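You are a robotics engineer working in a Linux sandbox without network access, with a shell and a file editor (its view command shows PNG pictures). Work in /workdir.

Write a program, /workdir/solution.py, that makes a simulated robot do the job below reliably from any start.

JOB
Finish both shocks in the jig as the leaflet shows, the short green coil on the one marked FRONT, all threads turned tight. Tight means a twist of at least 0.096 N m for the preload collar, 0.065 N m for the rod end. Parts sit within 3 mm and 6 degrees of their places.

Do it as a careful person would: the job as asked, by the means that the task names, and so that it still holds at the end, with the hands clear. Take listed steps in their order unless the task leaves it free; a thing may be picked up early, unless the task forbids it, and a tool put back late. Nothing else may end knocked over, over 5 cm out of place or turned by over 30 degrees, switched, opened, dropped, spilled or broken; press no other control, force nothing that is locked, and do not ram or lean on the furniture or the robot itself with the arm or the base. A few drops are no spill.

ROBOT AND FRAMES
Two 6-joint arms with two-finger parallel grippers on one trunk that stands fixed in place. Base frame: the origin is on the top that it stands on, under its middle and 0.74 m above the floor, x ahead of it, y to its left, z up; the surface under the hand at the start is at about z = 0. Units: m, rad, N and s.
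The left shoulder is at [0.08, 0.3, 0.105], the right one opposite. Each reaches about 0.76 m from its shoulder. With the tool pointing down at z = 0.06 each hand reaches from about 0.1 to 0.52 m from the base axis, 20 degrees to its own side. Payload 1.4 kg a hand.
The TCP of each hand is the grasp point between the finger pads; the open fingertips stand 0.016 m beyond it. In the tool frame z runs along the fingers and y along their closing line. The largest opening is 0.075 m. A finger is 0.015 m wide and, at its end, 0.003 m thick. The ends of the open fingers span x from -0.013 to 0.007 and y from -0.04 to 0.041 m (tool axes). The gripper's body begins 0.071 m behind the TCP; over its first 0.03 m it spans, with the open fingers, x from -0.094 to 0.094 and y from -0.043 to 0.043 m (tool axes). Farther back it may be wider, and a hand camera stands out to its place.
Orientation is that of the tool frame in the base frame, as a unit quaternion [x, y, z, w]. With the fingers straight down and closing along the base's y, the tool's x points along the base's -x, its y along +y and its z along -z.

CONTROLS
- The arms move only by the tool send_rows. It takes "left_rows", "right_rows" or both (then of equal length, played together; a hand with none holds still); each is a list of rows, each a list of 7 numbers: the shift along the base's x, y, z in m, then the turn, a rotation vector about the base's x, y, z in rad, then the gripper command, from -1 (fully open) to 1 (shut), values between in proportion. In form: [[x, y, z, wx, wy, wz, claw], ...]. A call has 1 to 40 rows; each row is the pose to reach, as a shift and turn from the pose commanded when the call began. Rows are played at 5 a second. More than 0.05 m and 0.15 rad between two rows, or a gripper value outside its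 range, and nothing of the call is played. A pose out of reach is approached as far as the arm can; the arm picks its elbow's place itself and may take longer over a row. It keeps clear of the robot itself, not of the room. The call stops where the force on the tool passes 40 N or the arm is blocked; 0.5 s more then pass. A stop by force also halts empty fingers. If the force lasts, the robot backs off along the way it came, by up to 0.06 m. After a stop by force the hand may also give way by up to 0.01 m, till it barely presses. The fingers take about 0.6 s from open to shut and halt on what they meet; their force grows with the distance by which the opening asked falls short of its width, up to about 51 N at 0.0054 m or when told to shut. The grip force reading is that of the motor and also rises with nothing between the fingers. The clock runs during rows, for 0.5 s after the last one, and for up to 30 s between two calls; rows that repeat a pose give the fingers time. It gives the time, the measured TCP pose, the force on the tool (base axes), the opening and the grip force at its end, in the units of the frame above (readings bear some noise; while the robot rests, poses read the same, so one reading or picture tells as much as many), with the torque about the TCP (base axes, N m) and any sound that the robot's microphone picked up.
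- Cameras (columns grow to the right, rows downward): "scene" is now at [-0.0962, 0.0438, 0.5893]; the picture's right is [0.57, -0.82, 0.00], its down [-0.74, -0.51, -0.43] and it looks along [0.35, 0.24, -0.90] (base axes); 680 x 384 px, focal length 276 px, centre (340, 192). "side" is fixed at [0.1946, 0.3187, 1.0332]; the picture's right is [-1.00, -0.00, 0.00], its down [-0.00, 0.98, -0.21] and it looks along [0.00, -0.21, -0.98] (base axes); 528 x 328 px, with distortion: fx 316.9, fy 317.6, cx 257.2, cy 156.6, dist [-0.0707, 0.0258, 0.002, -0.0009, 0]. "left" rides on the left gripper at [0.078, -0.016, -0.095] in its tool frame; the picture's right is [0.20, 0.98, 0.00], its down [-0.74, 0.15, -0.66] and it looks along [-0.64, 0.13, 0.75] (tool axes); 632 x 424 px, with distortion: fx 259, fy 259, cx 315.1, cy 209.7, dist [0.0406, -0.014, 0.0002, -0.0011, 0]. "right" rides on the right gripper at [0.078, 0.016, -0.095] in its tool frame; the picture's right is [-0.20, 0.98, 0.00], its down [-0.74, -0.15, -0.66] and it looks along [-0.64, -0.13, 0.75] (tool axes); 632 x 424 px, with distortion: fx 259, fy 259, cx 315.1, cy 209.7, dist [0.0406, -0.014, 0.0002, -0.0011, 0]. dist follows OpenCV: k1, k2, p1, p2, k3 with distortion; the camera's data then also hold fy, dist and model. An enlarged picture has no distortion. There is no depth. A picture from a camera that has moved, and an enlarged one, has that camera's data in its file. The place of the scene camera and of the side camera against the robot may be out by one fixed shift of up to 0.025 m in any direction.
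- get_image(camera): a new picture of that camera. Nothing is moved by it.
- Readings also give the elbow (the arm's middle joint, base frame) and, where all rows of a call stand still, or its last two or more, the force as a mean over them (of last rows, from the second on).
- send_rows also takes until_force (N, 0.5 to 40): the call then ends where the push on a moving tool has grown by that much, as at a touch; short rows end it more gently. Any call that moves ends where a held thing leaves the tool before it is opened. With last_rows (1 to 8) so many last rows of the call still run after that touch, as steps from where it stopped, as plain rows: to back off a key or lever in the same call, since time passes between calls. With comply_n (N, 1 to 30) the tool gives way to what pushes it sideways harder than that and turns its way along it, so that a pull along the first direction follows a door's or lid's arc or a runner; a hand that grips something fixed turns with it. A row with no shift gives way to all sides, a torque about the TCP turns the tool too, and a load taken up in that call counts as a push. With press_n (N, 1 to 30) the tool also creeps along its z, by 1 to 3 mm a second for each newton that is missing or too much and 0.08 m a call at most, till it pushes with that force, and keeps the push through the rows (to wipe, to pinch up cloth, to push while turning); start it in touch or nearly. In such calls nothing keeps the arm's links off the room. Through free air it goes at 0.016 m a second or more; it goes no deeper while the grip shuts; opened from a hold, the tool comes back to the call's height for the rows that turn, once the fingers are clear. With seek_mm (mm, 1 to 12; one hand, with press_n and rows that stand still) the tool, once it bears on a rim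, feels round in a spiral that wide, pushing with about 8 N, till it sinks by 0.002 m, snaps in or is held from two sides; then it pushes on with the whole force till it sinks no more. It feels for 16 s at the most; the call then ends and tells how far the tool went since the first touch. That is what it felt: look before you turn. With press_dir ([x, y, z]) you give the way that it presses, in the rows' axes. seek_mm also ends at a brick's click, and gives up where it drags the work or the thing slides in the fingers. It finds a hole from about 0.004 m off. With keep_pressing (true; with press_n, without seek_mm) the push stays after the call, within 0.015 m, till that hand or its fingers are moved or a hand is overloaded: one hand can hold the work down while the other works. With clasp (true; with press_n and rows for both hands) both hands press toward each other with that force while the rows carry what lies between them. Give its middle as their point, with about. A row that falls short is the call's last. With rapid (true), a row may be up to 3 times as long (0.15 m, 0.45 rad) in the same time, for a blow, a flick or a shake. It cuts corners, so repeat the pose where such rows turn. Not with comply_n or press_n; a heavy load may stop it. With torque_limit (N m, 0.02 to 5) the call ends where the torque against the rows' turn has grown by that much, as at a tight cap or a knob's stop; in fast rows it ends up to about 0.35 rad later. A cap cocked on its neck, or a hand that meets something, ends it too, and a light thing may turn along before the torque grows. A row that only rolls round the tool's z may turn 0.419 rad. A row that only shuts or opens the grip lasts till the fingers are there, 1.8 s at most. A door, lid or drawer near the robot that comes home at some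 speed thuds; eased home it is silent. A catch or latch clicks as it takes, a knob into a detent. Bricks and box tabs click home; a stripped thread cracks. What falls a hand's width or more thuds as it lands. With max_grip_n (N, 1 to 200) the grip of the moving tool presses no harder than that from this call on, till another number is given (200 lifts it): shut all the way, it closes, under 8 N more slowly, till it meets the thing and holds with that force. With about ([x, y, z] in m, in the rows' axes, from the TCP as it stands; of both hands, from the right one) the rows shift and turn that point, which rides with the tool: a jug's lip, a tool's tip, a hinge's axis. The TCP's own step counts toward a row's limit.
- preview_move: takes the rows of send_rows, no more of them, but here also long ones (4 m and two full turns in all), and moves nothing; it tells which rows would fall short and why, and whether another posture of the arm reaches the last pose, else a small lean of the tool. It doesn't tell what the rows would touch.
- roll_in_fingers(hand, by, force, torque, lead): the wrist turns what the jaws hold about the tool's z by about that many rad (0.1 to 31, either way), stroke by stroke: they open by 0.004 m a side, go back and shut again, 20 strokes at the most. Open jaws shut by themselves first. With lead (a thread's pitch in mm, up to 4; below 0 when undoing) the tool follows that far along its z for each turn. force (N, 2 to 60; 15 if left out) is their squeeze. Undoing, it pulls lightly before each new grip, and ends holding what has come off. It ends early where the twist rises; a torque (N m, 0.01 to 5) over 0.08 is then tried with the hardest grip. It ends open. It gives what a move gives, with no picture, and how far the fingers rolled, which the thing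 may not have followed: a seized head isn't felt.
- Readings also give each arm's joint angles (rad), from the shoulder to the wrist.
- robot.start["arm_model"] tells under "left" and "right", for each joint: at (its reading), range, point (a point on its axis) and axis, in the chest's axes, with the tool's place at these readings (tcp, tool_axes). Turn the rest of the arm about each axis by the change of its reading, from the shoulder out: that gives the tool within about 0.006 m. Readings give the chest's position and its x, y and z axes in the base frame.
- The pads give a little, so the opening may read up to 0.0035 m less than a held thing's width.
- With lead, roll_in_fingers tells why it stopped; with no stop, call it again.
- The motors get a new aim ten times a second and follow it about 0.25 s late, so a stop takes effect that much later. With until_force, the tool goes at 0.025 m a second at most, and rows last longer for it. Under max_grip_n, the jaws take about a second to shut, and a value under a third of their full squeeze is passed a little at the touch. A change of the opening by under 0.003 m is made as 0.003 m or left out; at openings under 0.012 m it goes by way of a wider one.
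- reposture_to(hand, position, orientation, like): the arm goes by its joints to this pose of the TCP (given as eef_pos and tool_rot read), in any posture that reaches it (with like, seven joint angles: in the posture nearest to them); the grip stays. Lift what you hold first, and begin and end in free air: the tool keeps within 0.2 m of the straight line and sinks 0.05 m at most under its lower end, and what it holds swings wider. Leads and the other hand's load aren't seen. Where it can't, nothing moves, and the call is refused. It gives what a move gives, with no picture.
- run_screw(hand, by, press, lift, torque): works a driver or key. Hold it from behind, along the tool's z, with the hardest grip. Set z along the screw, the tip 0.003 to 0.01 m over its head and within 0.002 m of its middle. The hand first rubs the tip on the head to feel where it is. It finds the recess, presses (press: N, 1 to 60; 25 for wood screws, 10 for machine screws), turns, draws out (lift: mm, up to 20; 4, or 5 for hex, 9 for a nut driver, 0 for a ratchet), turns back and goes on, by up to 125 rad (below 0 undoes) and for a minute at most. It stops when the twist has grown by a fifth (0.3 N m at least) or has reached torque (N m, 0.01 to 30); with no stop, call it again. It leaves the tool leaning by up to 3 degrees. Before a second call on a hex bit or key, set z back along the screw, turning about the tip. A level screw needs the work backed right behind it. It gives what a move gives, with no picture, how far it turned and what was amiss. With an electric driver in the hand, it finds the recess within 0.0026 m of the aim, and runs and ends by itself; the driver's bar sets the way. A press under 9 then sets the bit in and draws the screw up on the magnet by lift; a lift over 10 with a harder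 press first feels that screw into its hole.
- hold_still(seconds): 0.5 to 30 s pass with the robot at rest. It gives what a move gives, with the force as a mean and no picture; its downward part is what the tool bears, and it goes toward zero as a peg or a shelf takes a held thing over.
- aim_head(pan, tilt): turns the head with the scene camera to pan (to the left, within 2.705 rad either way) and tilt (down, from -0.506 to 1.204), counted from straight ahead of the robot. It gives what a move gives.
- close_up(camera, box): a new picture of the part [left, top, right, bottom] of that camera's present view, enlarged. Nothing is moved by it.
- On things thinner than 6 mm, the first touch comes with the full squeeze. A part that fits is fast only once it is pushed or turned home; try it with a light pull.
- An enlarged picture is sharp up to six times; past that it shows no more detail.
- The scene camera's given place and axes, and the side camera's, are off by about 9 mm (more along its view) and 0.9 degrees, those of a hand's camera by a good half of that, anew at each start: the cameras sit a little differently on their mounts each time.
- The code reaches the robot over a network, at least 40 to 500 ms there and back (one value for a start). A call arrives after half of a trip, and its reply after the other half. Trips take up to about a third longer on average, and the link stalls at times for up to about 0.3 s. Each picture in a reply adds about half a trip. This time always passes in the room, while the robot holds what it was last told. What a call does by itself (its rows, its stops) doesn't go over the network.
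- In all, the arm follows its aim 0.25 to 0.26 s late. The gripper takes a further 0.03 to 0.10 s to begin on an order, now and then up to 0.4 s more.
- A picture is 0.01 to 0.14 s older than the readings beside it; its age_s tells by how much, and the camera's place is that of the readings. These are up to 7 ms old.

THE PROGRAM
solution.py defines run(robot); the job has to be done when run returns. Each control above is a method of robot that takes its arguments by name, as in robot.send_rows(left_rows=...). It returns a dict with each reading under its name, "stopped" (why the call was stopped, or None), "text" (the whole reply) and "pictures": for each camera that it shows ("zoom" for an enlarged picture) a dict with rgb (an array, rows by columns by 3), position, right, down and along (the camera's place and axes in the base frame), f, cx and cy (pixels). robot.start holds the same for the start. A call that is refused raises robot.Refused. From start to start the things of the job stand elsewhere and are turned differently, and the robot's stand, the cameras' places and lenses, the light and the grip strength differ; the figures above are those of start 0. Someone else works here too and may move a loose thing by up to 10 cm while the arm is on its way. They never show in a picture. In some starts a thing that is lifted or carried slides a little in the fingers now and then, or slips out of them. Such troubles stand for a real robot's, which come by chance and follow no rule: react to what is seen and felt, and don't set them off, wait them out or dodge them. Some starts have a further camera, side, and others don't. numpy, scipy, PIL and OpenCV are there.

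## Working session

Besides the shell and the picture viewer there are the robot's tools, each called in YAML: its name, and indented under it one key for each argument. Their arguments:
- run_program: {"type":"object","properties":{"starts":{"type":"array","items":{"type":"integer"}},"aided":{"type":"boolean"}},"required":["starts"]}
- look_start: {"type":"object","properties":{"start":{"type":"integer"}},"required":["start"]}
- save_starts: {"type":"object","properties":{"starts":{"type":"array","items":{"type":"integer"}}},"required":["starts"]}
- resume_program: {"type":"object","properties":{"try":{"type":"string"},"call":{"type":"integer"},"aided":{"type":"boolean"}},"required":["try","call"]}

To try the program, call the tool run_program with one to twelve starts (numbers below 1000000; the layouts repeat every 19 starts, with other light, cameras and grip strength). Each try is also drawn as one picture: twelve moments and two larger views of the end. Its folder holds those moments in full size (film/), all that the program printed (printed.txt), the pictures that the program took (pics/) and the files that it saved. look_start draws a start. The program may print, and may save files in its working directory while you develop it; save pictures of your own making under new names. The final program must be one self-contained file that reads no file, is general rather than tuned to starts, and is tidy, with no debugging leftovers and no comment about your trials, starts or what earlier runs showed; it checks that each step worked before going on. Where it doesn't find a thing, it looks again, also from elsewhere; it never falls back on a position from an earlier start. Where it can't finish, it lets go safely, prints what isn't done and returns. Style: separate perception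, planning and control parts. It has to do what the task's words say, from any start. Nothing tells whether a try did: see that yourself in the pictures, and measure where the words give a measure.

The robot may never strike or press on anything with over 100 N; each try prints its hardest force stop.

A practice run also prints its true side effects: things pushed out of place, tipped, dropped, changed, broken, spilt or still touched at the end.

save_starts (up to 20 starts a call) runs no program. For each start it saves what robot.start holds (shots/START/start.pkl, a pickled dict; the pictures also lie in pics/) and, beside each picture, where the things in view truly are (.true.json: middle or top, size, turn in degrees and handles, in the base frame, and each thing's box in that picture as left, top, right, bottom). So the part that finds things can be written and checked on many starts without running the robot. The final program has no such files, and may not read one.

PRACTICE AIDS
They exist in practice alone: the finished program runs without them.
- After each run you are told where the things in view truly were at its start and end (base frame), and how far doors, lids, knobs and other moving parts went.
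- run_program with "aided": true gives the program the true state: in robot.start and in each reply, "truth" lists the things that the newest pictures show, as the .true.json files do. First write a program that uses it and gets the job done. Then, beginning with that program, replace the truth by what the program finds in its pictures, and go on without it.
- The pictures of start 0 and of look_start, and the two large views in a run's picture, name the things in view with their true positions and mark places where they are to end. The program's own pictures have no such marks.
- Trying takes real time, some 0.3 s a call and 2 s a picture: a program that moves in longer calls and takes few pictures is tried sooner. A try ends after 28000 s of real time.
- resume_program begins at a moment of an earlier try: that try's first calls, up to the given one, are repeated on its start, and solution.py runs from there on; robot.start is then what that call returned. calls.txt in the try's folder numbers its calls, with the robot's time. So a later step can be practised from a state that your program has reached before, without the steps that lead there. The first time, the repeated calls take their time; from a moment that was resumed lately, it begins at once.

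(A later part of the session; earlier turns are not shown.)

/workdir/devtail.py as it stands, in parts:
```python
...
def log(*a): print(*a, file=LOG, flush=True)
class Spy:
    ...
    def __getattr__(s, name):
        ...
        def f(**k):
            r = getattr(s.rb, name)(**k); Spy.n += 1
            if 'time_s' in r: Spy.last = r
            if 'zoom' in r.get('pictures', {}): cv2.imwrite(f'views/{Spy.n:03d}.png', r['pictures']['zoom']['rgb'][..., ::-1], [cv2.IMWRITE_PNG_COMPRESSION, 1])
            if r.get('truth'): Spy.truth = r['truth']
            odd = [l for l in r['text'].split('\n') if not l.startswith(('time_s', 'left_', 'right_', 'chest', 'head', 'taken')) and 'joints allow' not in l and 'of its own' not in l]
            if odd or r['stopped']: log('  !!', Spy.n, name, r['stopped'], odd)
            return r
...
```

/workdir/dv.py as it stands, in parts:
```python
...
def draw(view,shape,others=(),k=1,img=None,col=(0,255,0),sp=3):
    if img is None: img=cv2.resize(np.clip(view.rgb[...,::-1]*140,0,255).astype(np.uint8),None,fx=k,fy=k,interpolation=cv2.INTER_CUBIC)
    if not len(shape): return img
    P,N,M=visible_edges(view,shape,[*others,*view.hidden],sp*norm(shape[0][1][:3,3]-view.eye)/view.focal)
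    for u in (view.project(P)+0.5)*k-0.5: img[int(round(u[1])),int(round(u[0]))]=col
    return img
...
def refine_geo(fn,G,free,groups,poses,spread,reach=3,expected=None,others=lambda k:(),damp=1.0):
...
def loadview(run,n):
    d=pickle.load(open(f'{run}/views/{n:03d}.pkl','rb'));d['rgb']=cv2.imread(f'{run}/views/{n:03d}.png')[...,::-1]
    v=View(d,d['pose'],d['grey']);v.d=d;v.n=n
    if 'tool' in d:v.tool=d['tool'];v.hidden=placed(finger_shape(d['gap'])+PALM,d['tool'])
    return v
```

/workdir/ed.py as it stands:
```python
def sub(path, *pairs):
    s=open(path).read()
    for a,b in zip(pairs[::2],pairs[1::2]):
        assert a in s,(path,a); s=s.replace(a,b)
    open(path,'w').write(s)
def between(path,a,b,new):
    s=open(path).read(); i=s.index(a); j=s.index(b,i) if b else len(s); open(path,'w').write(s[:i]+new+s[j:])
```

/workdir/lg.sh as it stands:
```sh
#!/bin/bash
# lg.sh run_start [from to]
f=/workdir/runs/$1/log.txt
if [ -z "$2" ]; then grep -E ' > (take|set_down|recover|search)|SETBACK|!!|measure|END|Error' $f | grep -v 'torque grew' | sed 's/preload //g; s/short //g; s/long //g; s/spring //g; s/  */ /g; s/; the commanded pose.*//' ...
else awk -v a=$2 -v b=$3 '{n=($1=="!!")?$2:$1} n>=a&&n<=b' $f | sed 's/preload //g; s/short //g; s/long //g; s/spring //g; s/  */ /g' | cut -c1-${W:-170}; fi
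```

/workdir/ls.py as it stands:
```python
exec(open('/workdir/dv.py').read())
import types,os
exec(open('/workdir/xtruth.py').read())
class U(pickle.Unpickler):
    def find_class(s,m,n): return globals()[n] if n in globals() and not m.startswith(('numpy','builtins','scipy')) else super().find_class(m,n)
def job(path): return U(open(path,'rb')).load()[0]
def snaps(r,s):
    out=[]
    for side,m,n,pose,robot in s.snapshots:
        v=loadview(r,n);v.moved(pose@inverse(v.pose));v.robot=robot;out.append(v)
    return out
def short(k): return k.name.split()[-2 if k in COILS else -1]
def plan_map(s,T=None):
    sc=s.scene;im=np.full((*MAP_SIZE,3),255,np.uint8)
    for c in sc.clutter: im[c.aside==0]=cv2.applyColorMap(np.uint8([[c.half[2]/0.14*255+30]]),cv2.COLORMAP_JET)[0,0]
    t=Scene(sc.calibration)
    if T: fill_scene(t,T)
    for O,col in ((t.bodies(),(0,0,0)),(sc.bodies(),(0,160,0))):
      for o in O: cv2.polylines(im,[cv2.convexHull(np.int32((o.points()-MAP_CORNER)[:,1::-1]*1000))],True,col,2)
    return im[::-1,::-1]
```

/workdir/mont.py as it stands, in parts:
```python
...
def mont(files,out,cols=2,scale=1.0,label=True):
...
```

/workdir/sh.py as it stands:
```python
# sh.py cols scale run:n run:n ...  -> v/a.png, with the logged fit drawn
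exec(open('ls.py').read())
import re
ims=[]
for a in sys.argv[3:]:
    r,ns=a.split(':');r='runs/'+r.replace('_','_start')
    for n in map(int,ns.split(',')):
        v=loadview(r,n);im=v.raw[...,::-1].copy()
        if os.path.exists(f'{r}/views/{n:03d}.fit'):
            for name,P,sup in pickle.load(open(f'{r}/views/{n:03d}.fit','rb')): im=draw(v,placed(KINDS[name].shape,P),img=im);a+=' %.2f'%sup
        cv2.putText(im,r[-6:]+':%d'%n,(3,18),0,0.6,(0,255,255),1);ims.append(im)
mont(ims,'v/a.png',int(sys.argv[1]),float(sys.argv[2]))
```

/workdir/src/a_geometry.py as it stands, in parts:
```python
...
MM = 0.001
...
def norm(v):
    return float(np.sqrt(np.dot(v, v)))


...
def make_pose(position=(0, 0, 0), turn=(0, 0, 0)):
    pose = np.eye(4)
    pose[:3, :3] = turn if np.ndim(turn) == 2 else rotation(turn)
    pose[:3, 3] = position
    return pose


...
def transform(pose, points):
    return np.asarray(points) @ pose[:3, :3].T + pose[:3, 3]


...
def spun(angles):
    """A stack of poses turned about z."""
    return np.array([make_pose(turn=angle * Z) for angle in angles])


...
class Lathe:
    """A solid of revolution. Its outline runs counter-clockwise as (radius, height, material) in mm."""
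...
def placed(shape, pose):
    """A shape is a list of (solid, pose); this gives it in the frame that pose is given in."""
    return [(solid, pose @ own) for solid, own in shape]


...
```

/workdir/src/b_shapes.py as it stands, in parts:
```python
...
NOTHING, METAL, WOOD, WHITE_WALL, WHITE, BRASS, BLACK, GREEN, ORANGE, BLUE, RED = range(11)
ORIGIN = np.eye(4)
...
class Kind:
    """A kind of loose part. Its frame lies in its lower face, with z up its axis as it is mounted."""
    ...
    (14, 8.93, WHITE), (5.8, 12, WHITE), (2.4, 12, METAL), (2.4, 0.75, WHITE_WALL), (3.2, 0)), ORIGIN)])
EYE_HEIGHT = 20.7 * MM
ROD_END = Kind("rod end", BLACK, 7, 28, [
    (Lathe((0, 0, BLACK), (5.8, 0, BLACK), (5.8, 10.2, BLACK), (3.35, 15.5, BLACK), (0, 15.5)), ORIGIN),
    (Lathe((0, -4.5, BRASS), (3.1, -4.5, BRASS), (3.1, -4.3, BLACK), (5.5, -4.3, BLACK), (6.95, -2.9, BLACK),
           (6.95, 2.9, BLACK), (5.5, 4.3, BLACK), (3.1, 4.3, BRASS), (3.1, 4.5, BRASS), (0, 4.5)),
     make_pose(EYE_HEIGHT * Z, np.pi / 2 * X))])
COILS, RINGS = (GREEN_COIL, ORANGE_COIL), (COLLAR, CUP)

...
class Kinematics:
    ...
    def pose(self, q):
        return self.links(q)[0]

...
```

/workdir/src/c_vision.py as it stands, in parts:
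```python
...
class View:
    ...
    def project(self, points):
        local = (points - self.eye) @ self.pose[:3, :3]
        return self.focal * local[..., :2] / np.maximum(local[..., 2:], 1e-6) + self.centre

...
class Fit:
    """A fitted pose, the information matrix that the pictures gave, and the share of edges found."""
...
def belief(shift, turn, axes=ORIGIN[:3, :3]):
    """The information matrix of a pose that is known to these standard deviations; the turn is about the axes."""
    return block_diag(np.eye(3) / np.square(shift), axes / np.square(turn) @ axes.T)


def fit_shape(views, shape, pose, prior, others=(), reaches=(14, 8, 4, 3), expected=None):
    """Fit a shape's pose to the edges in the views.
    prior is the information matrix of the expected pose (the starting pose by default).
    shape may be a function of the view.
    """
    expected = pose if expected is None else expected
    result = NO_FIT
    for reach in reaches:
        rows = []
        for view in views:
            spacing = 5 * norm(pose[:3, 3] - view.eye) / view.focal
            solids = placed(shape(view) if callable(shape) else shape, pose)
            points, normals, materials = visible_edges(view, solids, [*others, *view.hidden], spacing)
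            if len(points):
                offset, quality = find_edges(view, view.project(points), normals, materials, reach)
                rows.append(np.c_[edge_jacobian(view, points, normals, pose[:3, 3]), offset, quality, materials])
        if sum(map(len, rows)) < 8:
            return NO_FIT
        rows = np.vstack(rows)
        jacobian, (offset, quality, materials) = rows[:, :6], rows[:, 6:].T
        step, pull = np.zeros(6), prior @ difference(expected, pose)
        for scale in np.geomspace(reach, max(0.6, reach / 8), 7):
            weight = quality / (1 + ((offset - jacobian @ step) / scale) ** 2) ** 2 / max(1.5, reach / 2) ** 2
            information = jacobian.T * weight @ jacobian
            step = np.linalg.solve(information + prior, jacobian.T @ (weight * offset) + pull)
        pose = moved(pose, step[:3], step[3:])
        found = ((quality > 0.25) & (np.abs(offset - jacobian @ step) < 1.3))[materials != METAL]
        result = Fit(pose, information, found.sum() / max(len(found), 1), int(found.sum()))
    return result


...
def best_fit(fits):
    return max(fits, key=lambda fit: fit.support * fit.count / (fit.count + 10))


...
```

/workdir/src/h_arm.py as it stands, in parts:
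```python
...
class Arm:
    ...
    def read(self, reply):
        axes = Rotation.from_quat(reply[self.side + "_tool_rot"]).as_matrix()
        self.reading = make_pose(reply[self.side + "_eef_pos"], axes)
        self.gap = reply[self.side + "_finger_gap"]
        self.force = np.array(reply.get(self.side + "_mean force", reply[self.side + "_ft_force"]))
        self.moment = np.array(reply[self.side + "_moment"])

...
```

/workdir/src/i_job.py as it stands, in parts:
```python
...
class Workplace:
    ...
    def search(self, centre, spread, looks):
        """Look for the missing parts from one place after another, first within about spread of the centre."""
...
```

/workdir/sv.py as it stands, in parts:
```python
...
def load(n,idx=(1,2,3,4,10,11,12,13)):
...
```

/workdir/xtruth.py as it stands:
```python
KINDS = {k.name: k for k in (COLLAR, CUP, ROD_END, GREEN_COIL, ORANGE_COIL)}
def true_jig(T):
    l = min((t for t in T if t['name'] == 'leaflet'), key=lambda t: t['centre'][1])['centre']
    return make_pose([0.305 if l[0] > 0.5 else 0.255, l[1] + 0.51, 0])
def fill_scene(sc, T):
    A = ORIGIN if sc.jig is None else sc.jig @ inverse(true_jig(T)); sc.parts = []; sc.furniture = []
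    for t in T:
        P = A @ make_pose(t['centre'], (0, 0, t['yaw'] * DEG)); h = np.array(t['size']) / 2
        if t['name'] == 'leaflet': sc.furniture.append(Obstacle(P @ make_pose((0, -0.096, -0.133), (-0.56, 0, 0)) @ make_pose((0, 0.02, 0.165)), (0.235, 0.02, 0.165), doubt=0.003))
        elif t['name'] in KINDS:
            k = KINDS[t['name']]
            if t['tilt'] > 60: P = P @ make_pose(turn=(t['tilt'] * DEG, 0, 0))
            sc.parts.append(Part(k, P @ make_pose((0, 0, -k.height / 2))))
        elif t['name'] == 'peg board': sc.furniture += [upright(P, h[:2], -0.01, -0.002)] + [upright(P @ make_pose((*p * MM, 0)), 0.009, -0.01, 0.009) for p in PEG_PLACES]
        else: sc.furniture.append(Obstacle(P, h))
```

```bash
cd /workdir; sed -i "s/'chest', 'head', 'taken'))/'chest', 'head', 'taken', 'stops so far'))/" devtail.py; sed -i "/None \['stops so far/d" runs/034_start54/log.txt; grep -h "out of reach, approached" runs/0[23]*/log.txt | sed 's/.*as far as the arm can: //; s/rows\? [0-9, to]*//g' | cut -c1-260 | sort | uniq -c | sort -rn | head -12; ./lg.sh 034_start50 | grep -A40 "measure rod end FRONT" | grep "take P\|!!" | cut -c1-110; echo; ./lg.sh 034_start54 | grep -A60 "measure cup REAR"
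```

```text
      1 (: the arm would meet the robot's body; short by 0.013 m and 0.017 rad)"]
      1 (: the arm would meet the robot's body; short by 0.012 m and 0.017 rad)"]
      1 (: the arm would meet the robot's body; short by 0.011 m and 0.07 rad)"]
      1 (: the arm would meet the robot's body; short by 0.011 m and 0.017 rad)"]
      1 (: the arm would meet the robot's body; short by 0.01 m and 0.105 rad)"]
      1 (: the arm would meet the robot's body; short by 0.01 m and 0.052 rad)"]
      1 (: the arm would meet the robot's body; short by 0.009 m and 0.052 rad)"]
      1 (: the arm would meet the robot's body; short by 0.008 m and 0.0 rad)"]
      1 (: the arm would meet the robot's body; short by 0.007 m and 0.035 rad)"]
      1 (: the arm would meet the robot's body; short by 0.007 m and 0.017 rad)"]
      1 (: the arm would meet the robot's body; short by 0.006 m and 0.017 rad)"]
      1 (: the arm would meet the robot's body; short by 0.005 m and 0.035 rad)"]
 638 > take Pick(left rod end<[114.6 219.3 11.3] z[ 0.11 -0.98 -0.15]> 3.14 th68 w23 True) t=1269
 !! 639 send_rows None ["left hand out of reach, approached as far as the arm can: row 11 (row 11: the arm wou
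 640 > take Pick(right rod end<[114.6 219.3 11.3] z[ 0.11 -0.98 -0.15]> 2.14 th-52 w23 True) t=1275
 !! 642 send_rows None ["right hand out of reach, approached as far as the arm can: row 20 (row 20: the arm wo
 643 > take Pick(right rod end<[114.6 219.3 11.3] z[ 0.11 -0.98 -0.15]> 2.04 th-59 w22 False) t=1286
 !! 644 send_rows None ["right hand out of reach, approached as far as the arm can: row 5 (row 5: the arm woul
 645 > take Pick(left rod end<[114.6 219.3 11.3] z[ 0.11 -0.98 -0.15]> 1.96 th68 w23 True) t=1289
 !! 650 send_rows None ["left hand out of reach, approached as far as the arm can: row 1 (row 1: the arm would
 654 > take Pick(right rod end<[115. 220.9 8.5] z[ 0.11 -0.98 -0.15]> 1.80 th-52 w23 True) t=1307
 !! 656 send_rows None ["right hand out of reach, approached as far as the arm can: row 21 (row 21: the arm wo
 657 > take Pick(left rod end<[115. 220.9 8.5] z[ 0.11 -0.98 -0.15]> 1.62 th68 w23 True) t=1319
 !! 659 send_rows None ["left hand out of reach, approached as far as the arm can: row 14 (row 14: the arm wou
 660 > take Pick(right rod end<[115. 220.9 8.5] z[ 0.11 -0.98 -0.15]> 1.38 th-52 w23 True) t=1330
 !! 662 send_rows None ["right hand out of reach, approached as far as the arm can: row 21 (row 21: the arm wo
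 663 > take Pick(left rod end<[115. 220.9 8.5] z[ 0.11 -0.98 -0.15]> 1.21 th68 w23 True) t=1341
 !! 665 send_rows None ["left hand out of reach, approached as far as the arm can: row 15 (row 15: the arm wou
 !! 666 send_rows None ["left hand out of reach, approached as far as the arm can: row 2 (row 2: the arm would
 !! 668 send_rows None ["left hand out of reach, approached as far as the arm can: row 1 (row 1: the arm would

 455 measure cup REAR -> 0.0006
 455 > take Pick(left rod end<[251.7 288.4 10.1] z[-0.99 0. -0.17]> 2.53 th-107 w23 False) t=884
 470 > set_down left FRONT t=914
 477 > take Pick(left rod end<[187.6 -14.1 7.9] z[ 0.53 0.83 -0.14]> 3.88 th-59 w23 True) t=932
 584 measure rod end FRONT -> None
 584 > search [0.31 0.05 0. ] 0.1200 8 t=1200
 605 > take Pick(left rod end<[301.1 121.1 8.3] z[-0.34 -0.93 -0.15]> 1.62 th140 w31 False) t=1250
 609 SETBACK in take: the rod end is not where it was
 609 > recover t=1262
 610 > search [0.3 0.11 0.01] 0.1200 8 t=1266
 632 > take Pick(right rod end<[299.9 124.4 8.3] z[-0.34 -0.93 -0.14]> 1.77 th-89 w31 False) t=1320
 649 > set_down right FRONT t=1358
 655 > take Pick(right rod end<[207.2 -1.3 7.9] z[-0.98 0.14 -0.14]> 3.76 th92 w23 True) t=1372
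 693 SETBACK in settle: out of reach
 694 SETBACK in run: out of reach
 694 > recover t=1463
 695 > set_down right FRONT t=1464
 702 > take Pick(left rod end<[118.9 -69.5 7.9] z[ 0.58 0.8 -0.14]> 3.91 th-59 w23 True) t=1483
 744 SETBACK in run: the rod end can't be made out in the fingers
 744 > recover t=1574
 746 > set_down left FRONT t=1576
 !! 754 send_rows stopped in row 1 (left hand): the force on the tool passed its limit at 40 N (the readings are from after the st
 756 > take Pick(left rod end<[ 94.8 -137.1 7.9] z[ 0.82 0.56 -0.14]> 3.91 th-59 w23 True) t=1601
 761 SETBACK in take: the rod end is not where it was
 761 > recover t=1610
 762 > search [ 0.11 -0.13 0.01] 0.1200 8 t=1613
 788 > search [0.31 0. 0. ] 0.4000 30 t=1672
END cpu 103.814771313
```

```bash
cd /workdir; W=150 ./lg.sh 034_start54 568 584 | grep -v "follow\|settle"; W=200 ./lg.sh 034_start54 744 756; for r in runs/030_* runs/034_*; do grep -B3 "measure rod" $r/log.txt | grep "fit_part\|measure" | sed 's/.*Fit(\([0-9.]*,[0-9]*\).*/\1/; s/.*-> //' | tr '\n' ' '; echo $r; done; python3 sh.py 3 0.7 034_54:$(W=150 ./lg.sh 034_start54 568 584 | grep fit_part | awk '{printf "%s,", $1}' | sed 's/,$//')
```

```text
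 !! 571 send_rows stopped in row 15 (left hand): the torque grew by the amount asked; the commanded pose is now the measured one ['stopped in row 15 (
 572 bears_twist -> True
 572 stroke -> True
 576 visit [0.31 0.05 0.06] -> left
 577 add_jig -> Fit(0.74,64,<[308.8 6.9 -4.4] z[-0. -0.01 1. ]>)[-0.9 -0.8 -0.9 -0.7 8.6 -2.2]
 578 fit_part rod end -> Fit(0.36,59,<[309.8 45.6 117.2] z[ 0.04 -0.04 1. ]>)
 579 visit [0.31 0.05 0.06] -> left
 580 add_jig -> Fit(0.88,121,<[306.1 1.8 0.3] z[ 0. -0. 1.]>)[ 1.8 -0.8 -1.3 -2.6 2.9 -2.8]
 581 fit_part rod end -> Fit(0.51,93,<[309.7 45.7 118.4] z[ 0.03 -0.03 1. ]>)
 582 visit [0.31 0.05 0.06] -> left
 583 add_jig -> Fit(0.82,97,<[307.6 0.8 4.2] z[0.01 0.01 1. ]>)[ 1.5 1.2 1.4 2.5 -2.6 0.6]
 584 fit_part rod end -> Fit(0.53,64,<[310.3 46.1 118.5] z[ 0.04 -0.03 1. ]>)
 584 measure rod end FRONT -> None
 584 > search [0.31 0.05 0. ] 0.1200 8 t=1200
 744 follow -> lag [ 26.7 6. -17.6] j[-27 -74 50 54 26 16] F[-1.7 -0.7 -0.8] M[-0.06 0. -0.02] gap 13.0 part <[374.1 63.3 123.9] z[-0.06 -0.05 1. ]>
 744 SETBACK in run: the rod end can't be made out in the fingers
 744 > recover t=1574
 746 follow -> lag [ 27. 6.7 -17.4] j[-25 -68 47 61 27 20] F[-4. -1. -1.2] M[-0.05 -0.04 0.02] gap 13.0 part <[403. 69.8 139.2] z[-0.09 -0.08 0.99]>
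 746 > set_down left FRONT t=1576
 749 fit_part rod end -> Fit(0.10,13,<[ 108.6 -122. 33.7] z[ 0.82 0.55 -0.15]>)
 750 fit_part rod end -> Fit(0.36,49,<[ 113.2 -119.2 25.7] z[0.78 0.61 0.16]>)
 750 check_hold left -> rod end<[-13.2 0.4 28.3] z[ 0.82 -0.03 -0.57]>([0.126, -0.106, 0.015], 127.0, 22, {'fo
 752 settle -> [20.8 -5.6 14.3 -5. 6.1 -1.6]
 753 follow -> lag [19. -8.7 23.3] j[ -95 -8 43 -39 -174 -112] F[ 3.1 2.4 14.5] M[-0.03 0.08 -0.07] gap 13.3 part <[ 95.1 -136.8 32.4] z[ 0.79 0.53 -0.29]>
 !! 754 send_rows stopped in row 1 (left hand): the force on the tool passed its limit at 40 N (the readings are from after the stop); the commanded pose is now the measured one ['stops so far: 1, the
 756 follow -> lag [-0.1 2.8 -9.5] j[ 1 -11 -17 12 10 -1] F[-1. 1.3 -2. ] M[-0.04 0.04 0.02] gap 25.4
 756 > take Pick(left rod end<[ 94.8 -137.1 7.9] z[ 0.82 0.56 -0.14]> 3.91 th-59 w23 True) t=1601
0.90,94 0.0005 0.97,113 0.0010 runs/030_start38
0.76,61 0.0004 0.94,126 0.0017 0.91,103 -0.0005 runs/030_start40
0.71,86 0.0016 0.87,40 -0.0001 runs/030_start41
runs/030_start44
runs/030_start45
0.63,65 0.0004 0.90,115 0.0004 runs/030_start46
0.60,64 0.0013 0.97,130 0.0012 runs/030_start47
runs/030_start51
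0.87,94 0.0011 runs/030_start53
0.79,82 0.0002 0.76,103 0.0021 0.95,105 0.0015 0.65,72 -0.0002 runs/030_start56
0.65,114 0.0005 0.69,141 0.0007 runs/034_start44
0.56,84 0.0001 0.75,46 0.0003 runs/034_start45
0.72,125 0.0010 0.66,133 0.0002 runs/034_start49
0.56,71 0.0012 runs/034_start50
0.66,47 0.0001 0.00,0 0.00,0 None 0.67,120 0.0011 runs/034_start51
runs/034_start52
0.58,91 0.0016 0.64,119 0.0010 runs/034_start53
0.53,64 None runs/034_start54
0.70,136 0.0015 0.75,124 0.0004 runs/034_start55
```

View /workdir/v/a.png

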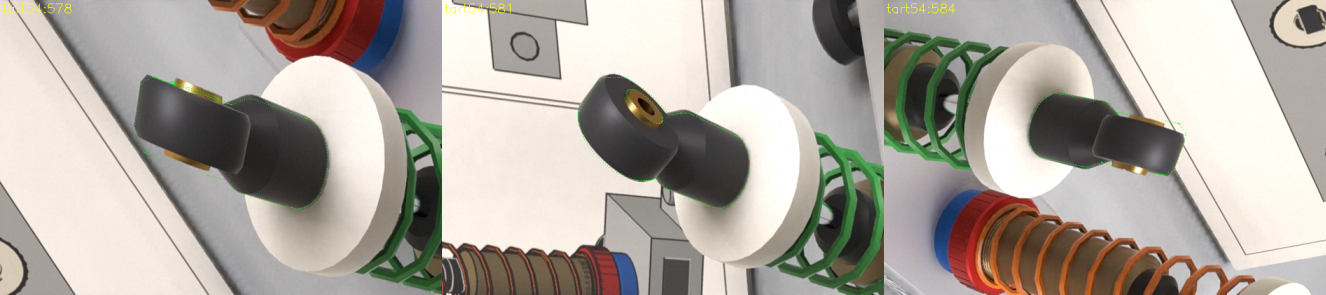

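```bash
cd /workdir && cat > t30.py <<'E'
exec(open('ls.py').read())
import warnings,re;warnings.simplefilter('ignore')
V=[];PP=[]
for r in sorted(glob.glob('runs/034_*')):
    L=open(r+'/log.txt').read().split('\n')
    for i,l in enumerate(L):
        if 'fit_part rod end' in l and 'add_jig' in L[i-1] and 'visit' in L[i-2] and 'Fit(0.0' not in l:
            n=int(l.split()[0]);v=loadview(r,n);P=pickle.load(open(f'{r}/views/{n:03d}.fit','rb'))[0][1];P=make_pose(P[:3,3])
            f=best_fit(fit_shape([v],ROD_END.shape,p,belief(.002,(.02,.02,.3)),(),(20,12,8,4,3,3)) for p in P@spun(np.arange(12)*np.pi/12));V.append(v);PP.append(f.pose)
def fn(G,v): return [
    (Lathe((0, 0, BLACK), (G['r0'], 0, BLACK), (G['r1'], G['z1'], BLACK), (G['r2'], 15.5, BLACK), (0, 15.5)), ORIGIN),
    (Lathe((0, -G['b'], BRASS), (G['rb'], -G['b'], BRASS), (G['rb'], -G['w'], BLACK), (G['r3'], -G['w'], BLACK), (G['r4'], -G['w4'], BLACK),(G['r5'],0,BLACK),
           (G['r4'], G['w4'], BLACK), (G['r3'], G['w'], BLACK), (G['rb'], G['w'], BRASS), (G['rb'], G['b'], BRASS), (0, G['b'])),
     make_pose(G['e']*MM * Z, np.pi / 2 * X))]
G=dict(r0=5.8,r1=5.8,z1=10.2,r2=3.35,b=4.8,rb=3.1,w=4.,r3=5.8,r4=6.9,w4=2.7,r5=7,e=20.7)
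S=lambda sh:[round(float(fit_shape([v],sh,P,belief(.003,.05),(),(4,3,3)).support),2) for v,P in zip(V,PP)]
print(S(ROD_END.shape));E0=PP
for reach in (12,12,8,8,6,6,4,3,3,3): G,PP=refine_geo(fn,G,list(G),[[v] for v in V],PP,[.0005]*3+[.02,.02,.3],reach,expected=E0)
print(G);print(S(fn(G,0)))
ims=[]
for v,P in zip(V,PP):
    im=draw(v,placed(fn(G,v),P),sp=3,col=(0,0,255));c=v.project(transform(P,.014*Z));ims.append(cv2.getRectSubPix(im,(340,300),tuple(map(float,c))))
mont(ims[-8:],'v/a.png',4,1)
E
python3 t30.py | sed -n '1p;11,13p'
```

```text
[0.72, 0.77, 0.66, 0.67, 0.73, 0.74, 0.77, 0.59, 0.81, 0.74, 0.83, 0.8, 0.69, 0.66, 0.56, 0.53, 0.26, 0.65, 0.49, 0.65, 0.6, 0.77, 0.76]
{5: (204, 0.79, -0.13, 0.24), 6: (4615, 0.92, 0.0, 0.16)}
{'r0': 5.871, 'r1': 5.899, 'z1': 10.062, 'r2': 3.348, 'b': 4.341, 'rb': 3.035, 'w': 3.428, 'r3': 6.51, 'r4': 7.041, 'w4': 2.49, 'r5': 7.051, 'e': 20.423}
[1.0, 0.9, 0.89, 0.91, 0.94, 0.79, 0.93, 0.44, 0.98, 0.94, 0.94, 0.96, 0.77, 0.89, 0.83, 0.75, 0.32, 0.84, 0.91, 0.92, 0.96, 0.98, 0.87]
```

View /workdir/v/a.png

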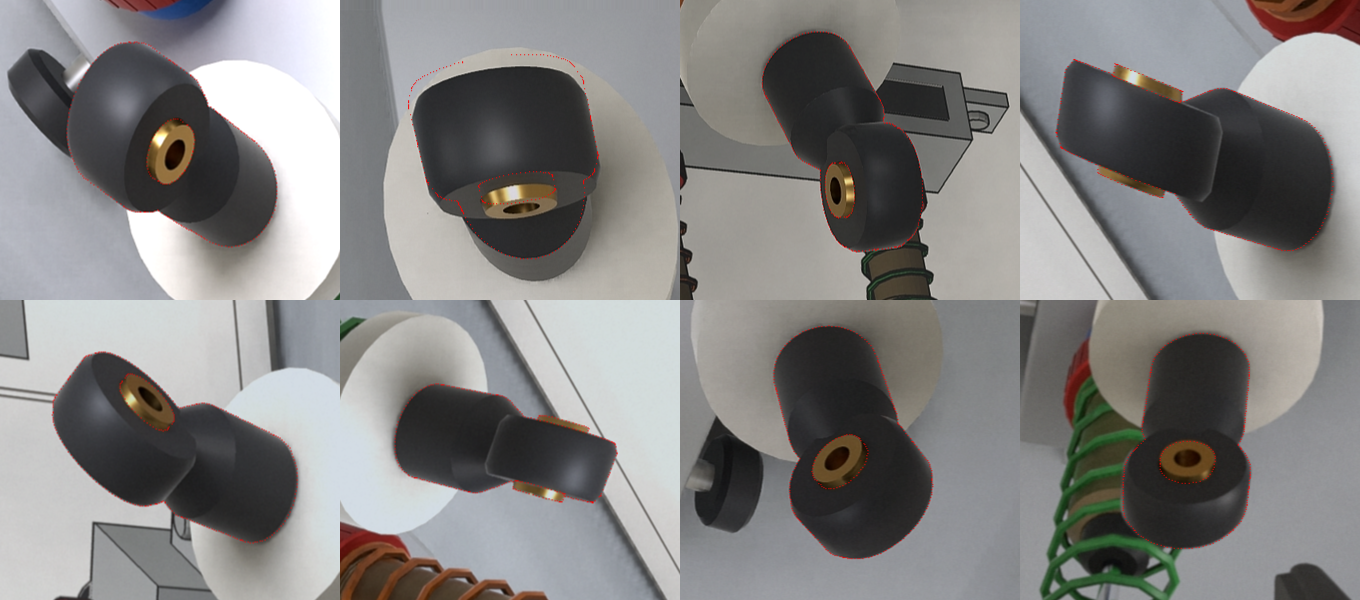

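```bash
cd /workdir && python3 - <<'E'
exec(open('ed.py').read())
between('src/b_shapes.py','EYE_HEIGHT =','COILS, RINGS','''EYE_HEIGHT = 20.45 * MM
ROD_END = Kind("rod end", BLACK, 7, 28, [
    (Lathe((0, 0, BLACK), (5.88, 0, BLACK), (5.88, 10.05, BLACK), (3.35, 15.5, BLACK), (0, 15.5)), ORIGIN),
    (Lathe((0, -4.35, BRASS), (3.05, -4.35, BRASS), (3.05, -3.43, BLACK), (6.5, -3.43, BLACK), (7.04, -2.5, BLACK),
           (7.04, 2.5, BLACK), (6.5, 3.43, BLACK), (3.05, 3.43, BRASS), (3.05, 4.35, BRASS), (0, 4.35)),
     make_pose(EYE_HEIGHT * Z, np.pi / 2 * X))])
''')
sub('src/c_vision.py','''        found = ((quality > 0.25) & (np.abs(offset - jacobian @ step) < 1.3))[materials != METAL]''',
'''        close = np.abs(offset - jacobian @ step) < max(1.3, 0.16 * MM / pixel)
        found = (close & (quality > 0.25))[materials != METAL]''',
'''            spacing = 5 * norm(pose[:3, 3] - view.eye) / view.focal
''','''            pixel = norm(pose[:3, 3] - view.eye) / view.focal
''','[*others, *view.hidden], spacing)','[*others, *view.hidden], 5 * pixel)')
import re,glob,numpy as np
for r in sorted(glob.glob('runs/034_*')+glob.glob('runs/030_*')):
    E=[(int(m[1]),np.linalg.norm([float(x) for x in m[2].split()[:3]])) for l in open(r+'/log.txt') for m in [re.search(r'(\d+) settle +-> \[(.*)\]',l)] if m]
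    print(r[5:],len(E),np.percentile([e for _,e in E],(50,90)).round(1),[(n,round(float(e),1)) for n,e in E if e>2.5])
E
W=170 ./lg.sh 034_start54 668 695 | grep -v "fit_part\|add_jig"; grep "^  !! 693" runs/034_start54/log.txt
```

```text
030_start38 92 [0.9 1.9] [(292, 2.5), (323, 2.6), (448, 2.8)]
030_start40 89 [1.  1.8] [(368, 3.1)]
030_start41 75 [1.1 1.6] [(223, 2.9)]
030_start44 30 [0.9 2.9] [(158, 3.8), (291, 3.0), (300, 2.9), (406, 3.8)]
030_start45 27 [1.4 3.5] [(143, 3.8), (146, 3.3), (250, 4.2), (363, 4.4), (377, 3.0)]
030_start46 70 [0.9 2.4] [(99, 3.3), (102, 2.6), (114, 3.0), (193, 4.6), (211, 3.6), (285, 2.7), (437, 3.4)]
030_start47 90 [1.  1.9] [(138, 2.7), (411, 3.4), (485, 3.5), (501, 2.8), (546, 5.8), (551, 3.9)]
030_start51 9 [0.8 1.6] []
030_start53 63 [0.8 1.9] []
030_start56 80 [1.4 2.2] [(428, 3.0), (468, 4.6), (734, 2.6)]
034_start44 87 [1.  2.3] [(109, 3.6), (423, 3.7), (426, 3.6), (438, 3.1), (455, 3.5), (471, 2.5), (688, 3.4), (695, 4.6)]
034_start45 73 [0.9 1.8] [(206, 2.8), (375, 3.2)]
034_start49 79 [1.3 1.9] [(208, 4.5), (291, 3.3), (325, 2.6), (398, 2.8), (493, 2.9)]
034_start50 60 [1.  2.4] [(105, 3.7), (385, 2.9), (391, 2.6), (432, 4.5), (666, 3.2)]
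034_start51 88 [1.2 2.3] [(201, 3.5), (208, 4.1), (218, 2.9), (350, 2.7), (363, 3.1), (558, 2.5), (638, 4.0), (672, 2.9)]
034_start52 17 [0.7 1.5] []
034_start53 87 [0.9 1.9] [(122, 2.8), (125, 3.7), (419, 2.9), (426, 4.3)]
034_start54 86 [1.2 7.4] [(474, 3.7), (636, 3.1), (642, 3.4), (646, 2.5), (676, 12.7), (681, 13.6), (685, 13.1), (691, 10.0), (699, 19.8), (725, 9.4), (730, 7.0), (734, 7.9), (740, 39.8), (752, 25.9)]
034_start55 78 [1.  1.6] [(210, 3.3)]
 669 follow -> lag [ 1.4 -1.6 -3.9] j[ 3 -12 -2 0 -6 3] F[ 1.1 -0.1 -1.5] M[ 0.01 -0.02 0.02] gap 13.3 part <[209.9 -2.2 46.7] z[-0.98 0.04 -0.18]>
 670 check_hold right -> rod end<[21.5 0.6 11.4] z[-1. -0.01 0.02]>([0.193, -0.001, 0.04], -92.0, 97, {'foo
 670 > run t=1406
 673 check_hold right -> rod end<[22.1 0.7 10.8] z[-1. -0.01 0.02]>([0.31, 0.052, 0.161], 109.0, 3, {'foot_
 674 follow -> lag [ 2.8 0.7 12.3] j[ 4 10 16 16 -8 3] F[1.1 0.5 3.2] M[-0.05 -0.01 0. ] gap 13.3 part <[311.4 47.7 145.1] z[-0.01 -0.03 1. ]>
 676 settle -> [ 0.9 1. 12.6 3.2 -0.8 -0.4]
 678 check_hold right -> rod end<[22.1 0.7 10.7] z[-1. -0.01 0.02]>([0.31, 0.053, 0.161], 109.0, 5, {'foot_
 681 settle -> [ 1.2 0.3 13.5 5.7 -1.2 -0.5]
 682 follow -> lag [ 0.9 -0.2 28.3] j[ 2 14 -10 151 -5 -17] F[-1.1 -5.2 8.5] M[-0.03 -0.1 -0.09] gap 13.3 part <[310.5 51.2 143.3] z[-0.03 -0.15 0.99]>
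 685 settle -> [-0.3 3.3 12.7 8.1 -1.2 1. ]
 686 follow -> lag [-1.1 1.5 25.3] j[ 5 -4 -32 208 23 -45] F[-0.7 -3. 8.7] M[ 0.04 -0.08 -0.01] gap 13.3 part <[310.6 50.4 142.2] z[-0.03 -0.2 0.98]>
 687 follow -> lag [ 1.4 2.1 26. ] j[ 7 -15 -16 208 11 -37] F[ 0. -0.4 9.4] M[-0.06 -0.1 -0.07] gap 13.3 part <[311.4 52.3 142.3] z[-0.04 -0.21 0.98]>
 688 follow -> lag [ 3.5 3.1 24.9] j[ 16 -14 -15 193 29 -42] F[4.1 0.3 7. ] M[-0.04 -0.13 -0.02] gap 13.3 part <[313.2 53.1 141.6] z[-0.04 -0.2 0.98]>
 689 follow -> lag [-0.3 -2.5 13.1] j[ 10 -19 -27 152 26 -36] F[ 0.9 -2. 12.6] M[-0.58 0.08 -0.04] gap 13.3 part <[313.3 53.4 144.1] z[-0.05 -0.33 0.94]>
 691 settle -> [ 0.9 1.8 9.8 9.2 -0.9 0.7]
 693 check_hold right -> rod end<[20. 0.2 9.1] z[-0.98 -0. 0.19]>([0.31, 0.054, 0.161], 111.0, 9, {'foot_
 693 SETBACK in settle: out of reach
 694 follow -> lag [-0.1 -3. 7.7] j[ 8 -39 -37 188 12 -46] F[0.5 0.9 7.4] M[-0.07 -0.14 -0.02] gap 13.3 part <[309.4 50.3 145.3] z[ 0.12 -0.24 0.96]>
 694 SETBACK in run: out of reach
 694 > recover t=1463
 695 > set_down right FRONT t=1464
```

```bash
cd /workdir && wc -l src/*.py && cat src/h_arm.py
```

```text
   187 src/a_geometry.py
   177 src/b_shapes.py
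   256 src/c_vision.py
   110 src/d_calib.py
   236 src/e_survey.py
   167 src/f_plan.py
   399 src/g_task.py
   183 src/h_arm.py
   541 src/i_job.py
  2256 total

# =============================================================================
# Control: one arm
# =============================================================================

FRICTION_LAG = np.array([4.0, 4.5, 4.5, 6.0, 6.0, 5.0]) / 1000
DITHER = np.array([1, -0.85, 0.7, -0.6, 0.5, -0.4, 0.3, -0.15, 0])


def camera_pose(picture):
    axes = np.c_[picture["right"], picture["down"], picture["along"]]
    return make_pose(picture["position"], Rotation.from_matrix(axes).as_matrix())


class Camera:
    """Takes enlarged pictures of chosen points."""

    def __init__(self, robot, name):
        self.robot, self.name = robot, name
        self.full = robot.start["pictures"][name]
        self.grey = table_grey(self.full["rgb"])

    def frame(self, pose, points):
        """The box of the full picture that holds the points; the whole picture without points."""
        size = np.array(self.full["rgb"].shape[1::-1])
        if points is None:
            return [0, 0, int(size[0]), int(size[1])]
        local = transform(inverse(pose), points)
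        pixels = self.full["f"] * local[:, :2] / np.maximum(local[:, 2:], 0.01) + (self.full["cx"], self.full["cy"])
        low, high = np.clip(pixels.min(0), 0, size), np.clip(pixels.max(0), 0, size)
        half = size / 2 * max(((high - low) / size).max(), 1 / 6)
        middle = np.clip((low + high) / 2, half, size - half)
        return [int(value) for value in np.r_[middle - half, middle + half]]

    def take(self, pose, points=None):
        return self.robot.close_up(camera=self.name, box=self.frame(pose, points))["pictures"]["zoom"]


def table_grey(rgb):
    """The colour of the table: the median of the picture's greyish pixels that are not dark."""
    pixels = rgb[::3, ::3].reshape(-1, 3).astype(float)
    brightness = pixels.max(1)
    greyish = (np.ptp(pixels, axis=1) <= 0.3 * brightness) & (brightness >= 0.45 * np.percentile(brightness, 90))
    return np.maximum(np.median(pixels[greyish] if greyish.any() else pixels, axis=0), 1)


class Arm:
    """Moves one arm in true joint angles and poses, allowing for its errors and its friction."""

    def __init__(self, robot, side):
        self.robot, self.side = robot, side
        self.kinematics = Kinematics(robot.start["arm_model"][side], np.round(robot.start["chest position"], 3))
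        self.camera = Camera(robot, side)
        self.read(robot.start)
        self.model = HandModel(self.kinematics, inverse(self.reading) @ camera_pose(self.camera.full))
        self.command = self.reading
        self.opening = MAX_GAP
        self.held = self.pick = None

    def read(self, reply):
        axes = Rotation.from_quat(reply[self.side + "_tool_rot"]).as_matrix()
        self.reading = make_pose(reply[self.side + "_eef_pos"], axes)
        self.gap = reply[self.side + "_finger_gap"]
        self.force = np.array(reply.get(self.side + "_mean force", reply[self.side + "_ft_force"]))
        self.moment = np.array(reply[self.side + "_moment"])

    @property
    def motors(self):
        return self.kinematics.joints(self.reading)

    @property
    def joints(self):
        motors = self.motors
        return motors + self.model.offsets(motors)

    @property
    def pose(self):
        return self.kinematics.pose(self.joints)

    def to_motors(self, joints):
        return joints - self.model.offsets(joints - self.model.errors[6:12])

    def margin(self, joints):
        return self.kinematics.margin(joints - self.model.errors[6:12])

    def solve(self, poses, slack=0.0):
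        joints = self.kinematics.joints(np.asarray(poses))
        if np.min(self.margin(joints)) < -slack:
            raise Setback("out of reach")
        return joints

    def send(self, motor_rows, **options):
        """Play motor angles, one row each unless a step is too long for one."""
        motor_rows = np.clip(motor_rows, self.kinematics.lower + 0.002, self.kinematics.upper - 0.002)
        poses = [self.command]
        for goal in self.kinematics.pose(motor_rows):
            poses += straight(poses[-1], goal, 0.048, 0.148)[1:]
        for first in range(1, len(poses), 40):
            batch = poses[first:first + 40]
            rows = [[*difference(pose, self.command).tolist(), float(1 - 2 * self.opening / MAX_GAP)] for pose in batch]
            try:
                reply = self.robot.send_rows(**{self.side + "_rows": rows}, **options)
            except self.robot.Refused as refusal:
                raise Setback(f"the move was refused: {refusal}") from None
            self.read(reply)
            self.command = batch[-1]
            if reply["stopped"] or "out of reach" in reply["text"]:
                short = difference(self.command, self.reading)
                self.command = self.reading
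                if reply["stopped"] or norm(short[:3]) > 10 * MM or norm(short[3:]) > 0.05:
                    raise Setback(reply["stopped"] or "out of reach")

    def rows_through(self, corners, speed=1.0):
        """Motor rows from the present command through true joint angles, easing in and out."""
        path = np.array([self.kinematics.joints(self.command)] + [self.to_motors(q) for q in corners])
        path = np.vstack([np.linspace(a, b, 12, endpoint=False) for a, b in zip(path, path[1:])] + [path[-1]])
        poses = self.kinematics.pose(path)
        effort = np.max([np.linalg.norm(np.diff(poses[:, :3, 3], axis=0), axis=1) / 0.04,
                         np.linalg.norm(np.diff(poses[:, :3, :3], axis=0), axis=(1, 2)) / np.sqrt(2) / 0.14,
                         np.abs(np.diff(path, axis=0)).max(1) / 0.2], axis=0)
        progress = np.r_[0, np.cumsum(effort)] / speed
        count = int(progress[-1]) + 2
        pace = np.r_[0.5, np.ones(count - 2), 0.4]
        stations = np.cumsum(pace) / pace.sum() * progress[-1]
        return np.array([np.interp(stations, progress, column) for column in path.T]).T

    def travel(self, corners, speed=1.0):
        rows = self.rows_through(corners, speed)
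        self.send(np.vstack([rows, rows[-1]]))

    def rows_along(self, poses):
        """Motor rows to each pose after the first, ahead by the lag that friction causes."""
        motors = np.array([self.to_motors(q) for q in self.solve(poses, slack=0.1)])
        return motors[1:] + FRICTION_LAG * np.tanh(np.diff(motors, axis=0) / 0.001)

    def follow(self, poses, **options):
        self.send(self.rows_along([self.pose, *poses]), **options)

    def line(self, *corners, step=10 * MM):
        self.follow([pose for a, b in zip((self.pose, *corners), corners) for pose in straight(a, b, step, 0.12)[1:]])

    def rise(self, height):
        """Go straight up by this much, or as far as the arm reaches."""
        poses = np.array(straight(self.pose, moved(self.pose, height * Z), 10 * MM, 1)[1:])
        reachable = np.logical_and.accumulate(self.margin(self.kinematics.joints(poses)) > -0.03)
        if reachable.any():
            self.follow(poses[reachable])

    def settle(self, goal, tolerance=0.8 * MM, tries=3):
        """Go to a pose close by, and shake the joints free of their friction until the tool is there."""
        motors = self.to_motors(self.solve(goal, slack=0.1))
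        shake = motors + 2.2 * np.outer(DITHER, FRICTION_LAG * (1, 1, -1, 1, -1, 1))
        for _ in range(tries):
            self.send(np.vstack([self.rows_along(straight(self.pose, goal, 8 * MM, 0.1))[:-1], shake]))
            error = difference(self.reading, self.command)
            self.command = moved(self.command, *(0.7 * np.clip(error, -0.006, 0.006)).reshape(2, 3))
            if norm(error[:3]) < tolerance:
                break

    def grip(self, opening, force=None):
        """Move the fingers; a part that turns between them as they shut may stop them once."""
        self.opening, options = opening, {} if force is None else {"max_grip_n": force}
        for _ in range(2):
            with contextlib.suppress(Setback):
                self.send([self.kinematics.joints(self.command)] * 2, **options)
                break

    def release(self):
        self.held = None
        self.grip(min(self.gap + 12 * MM, MAX_GAP))

    def look(self, points=None):
        """An enlarged picture of the points from this hand's camera."""
        picture = self.camera.take(self.model.camera(self.motors), points)
        self.reading = camera_pose(picture) @ inverse(self.model.nominal_mount)
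        return self.locate(View(picture, None, self.camera.grey))

    def locate(self, view):
        """Give a view that was just taken the camera's pose, and tell it what the hand hides."""
        view.pose = self.model.camera(self.motors)
        view.hidden = placed(finger_shape(self.gap) + PALM, self.pose)
        return view
```

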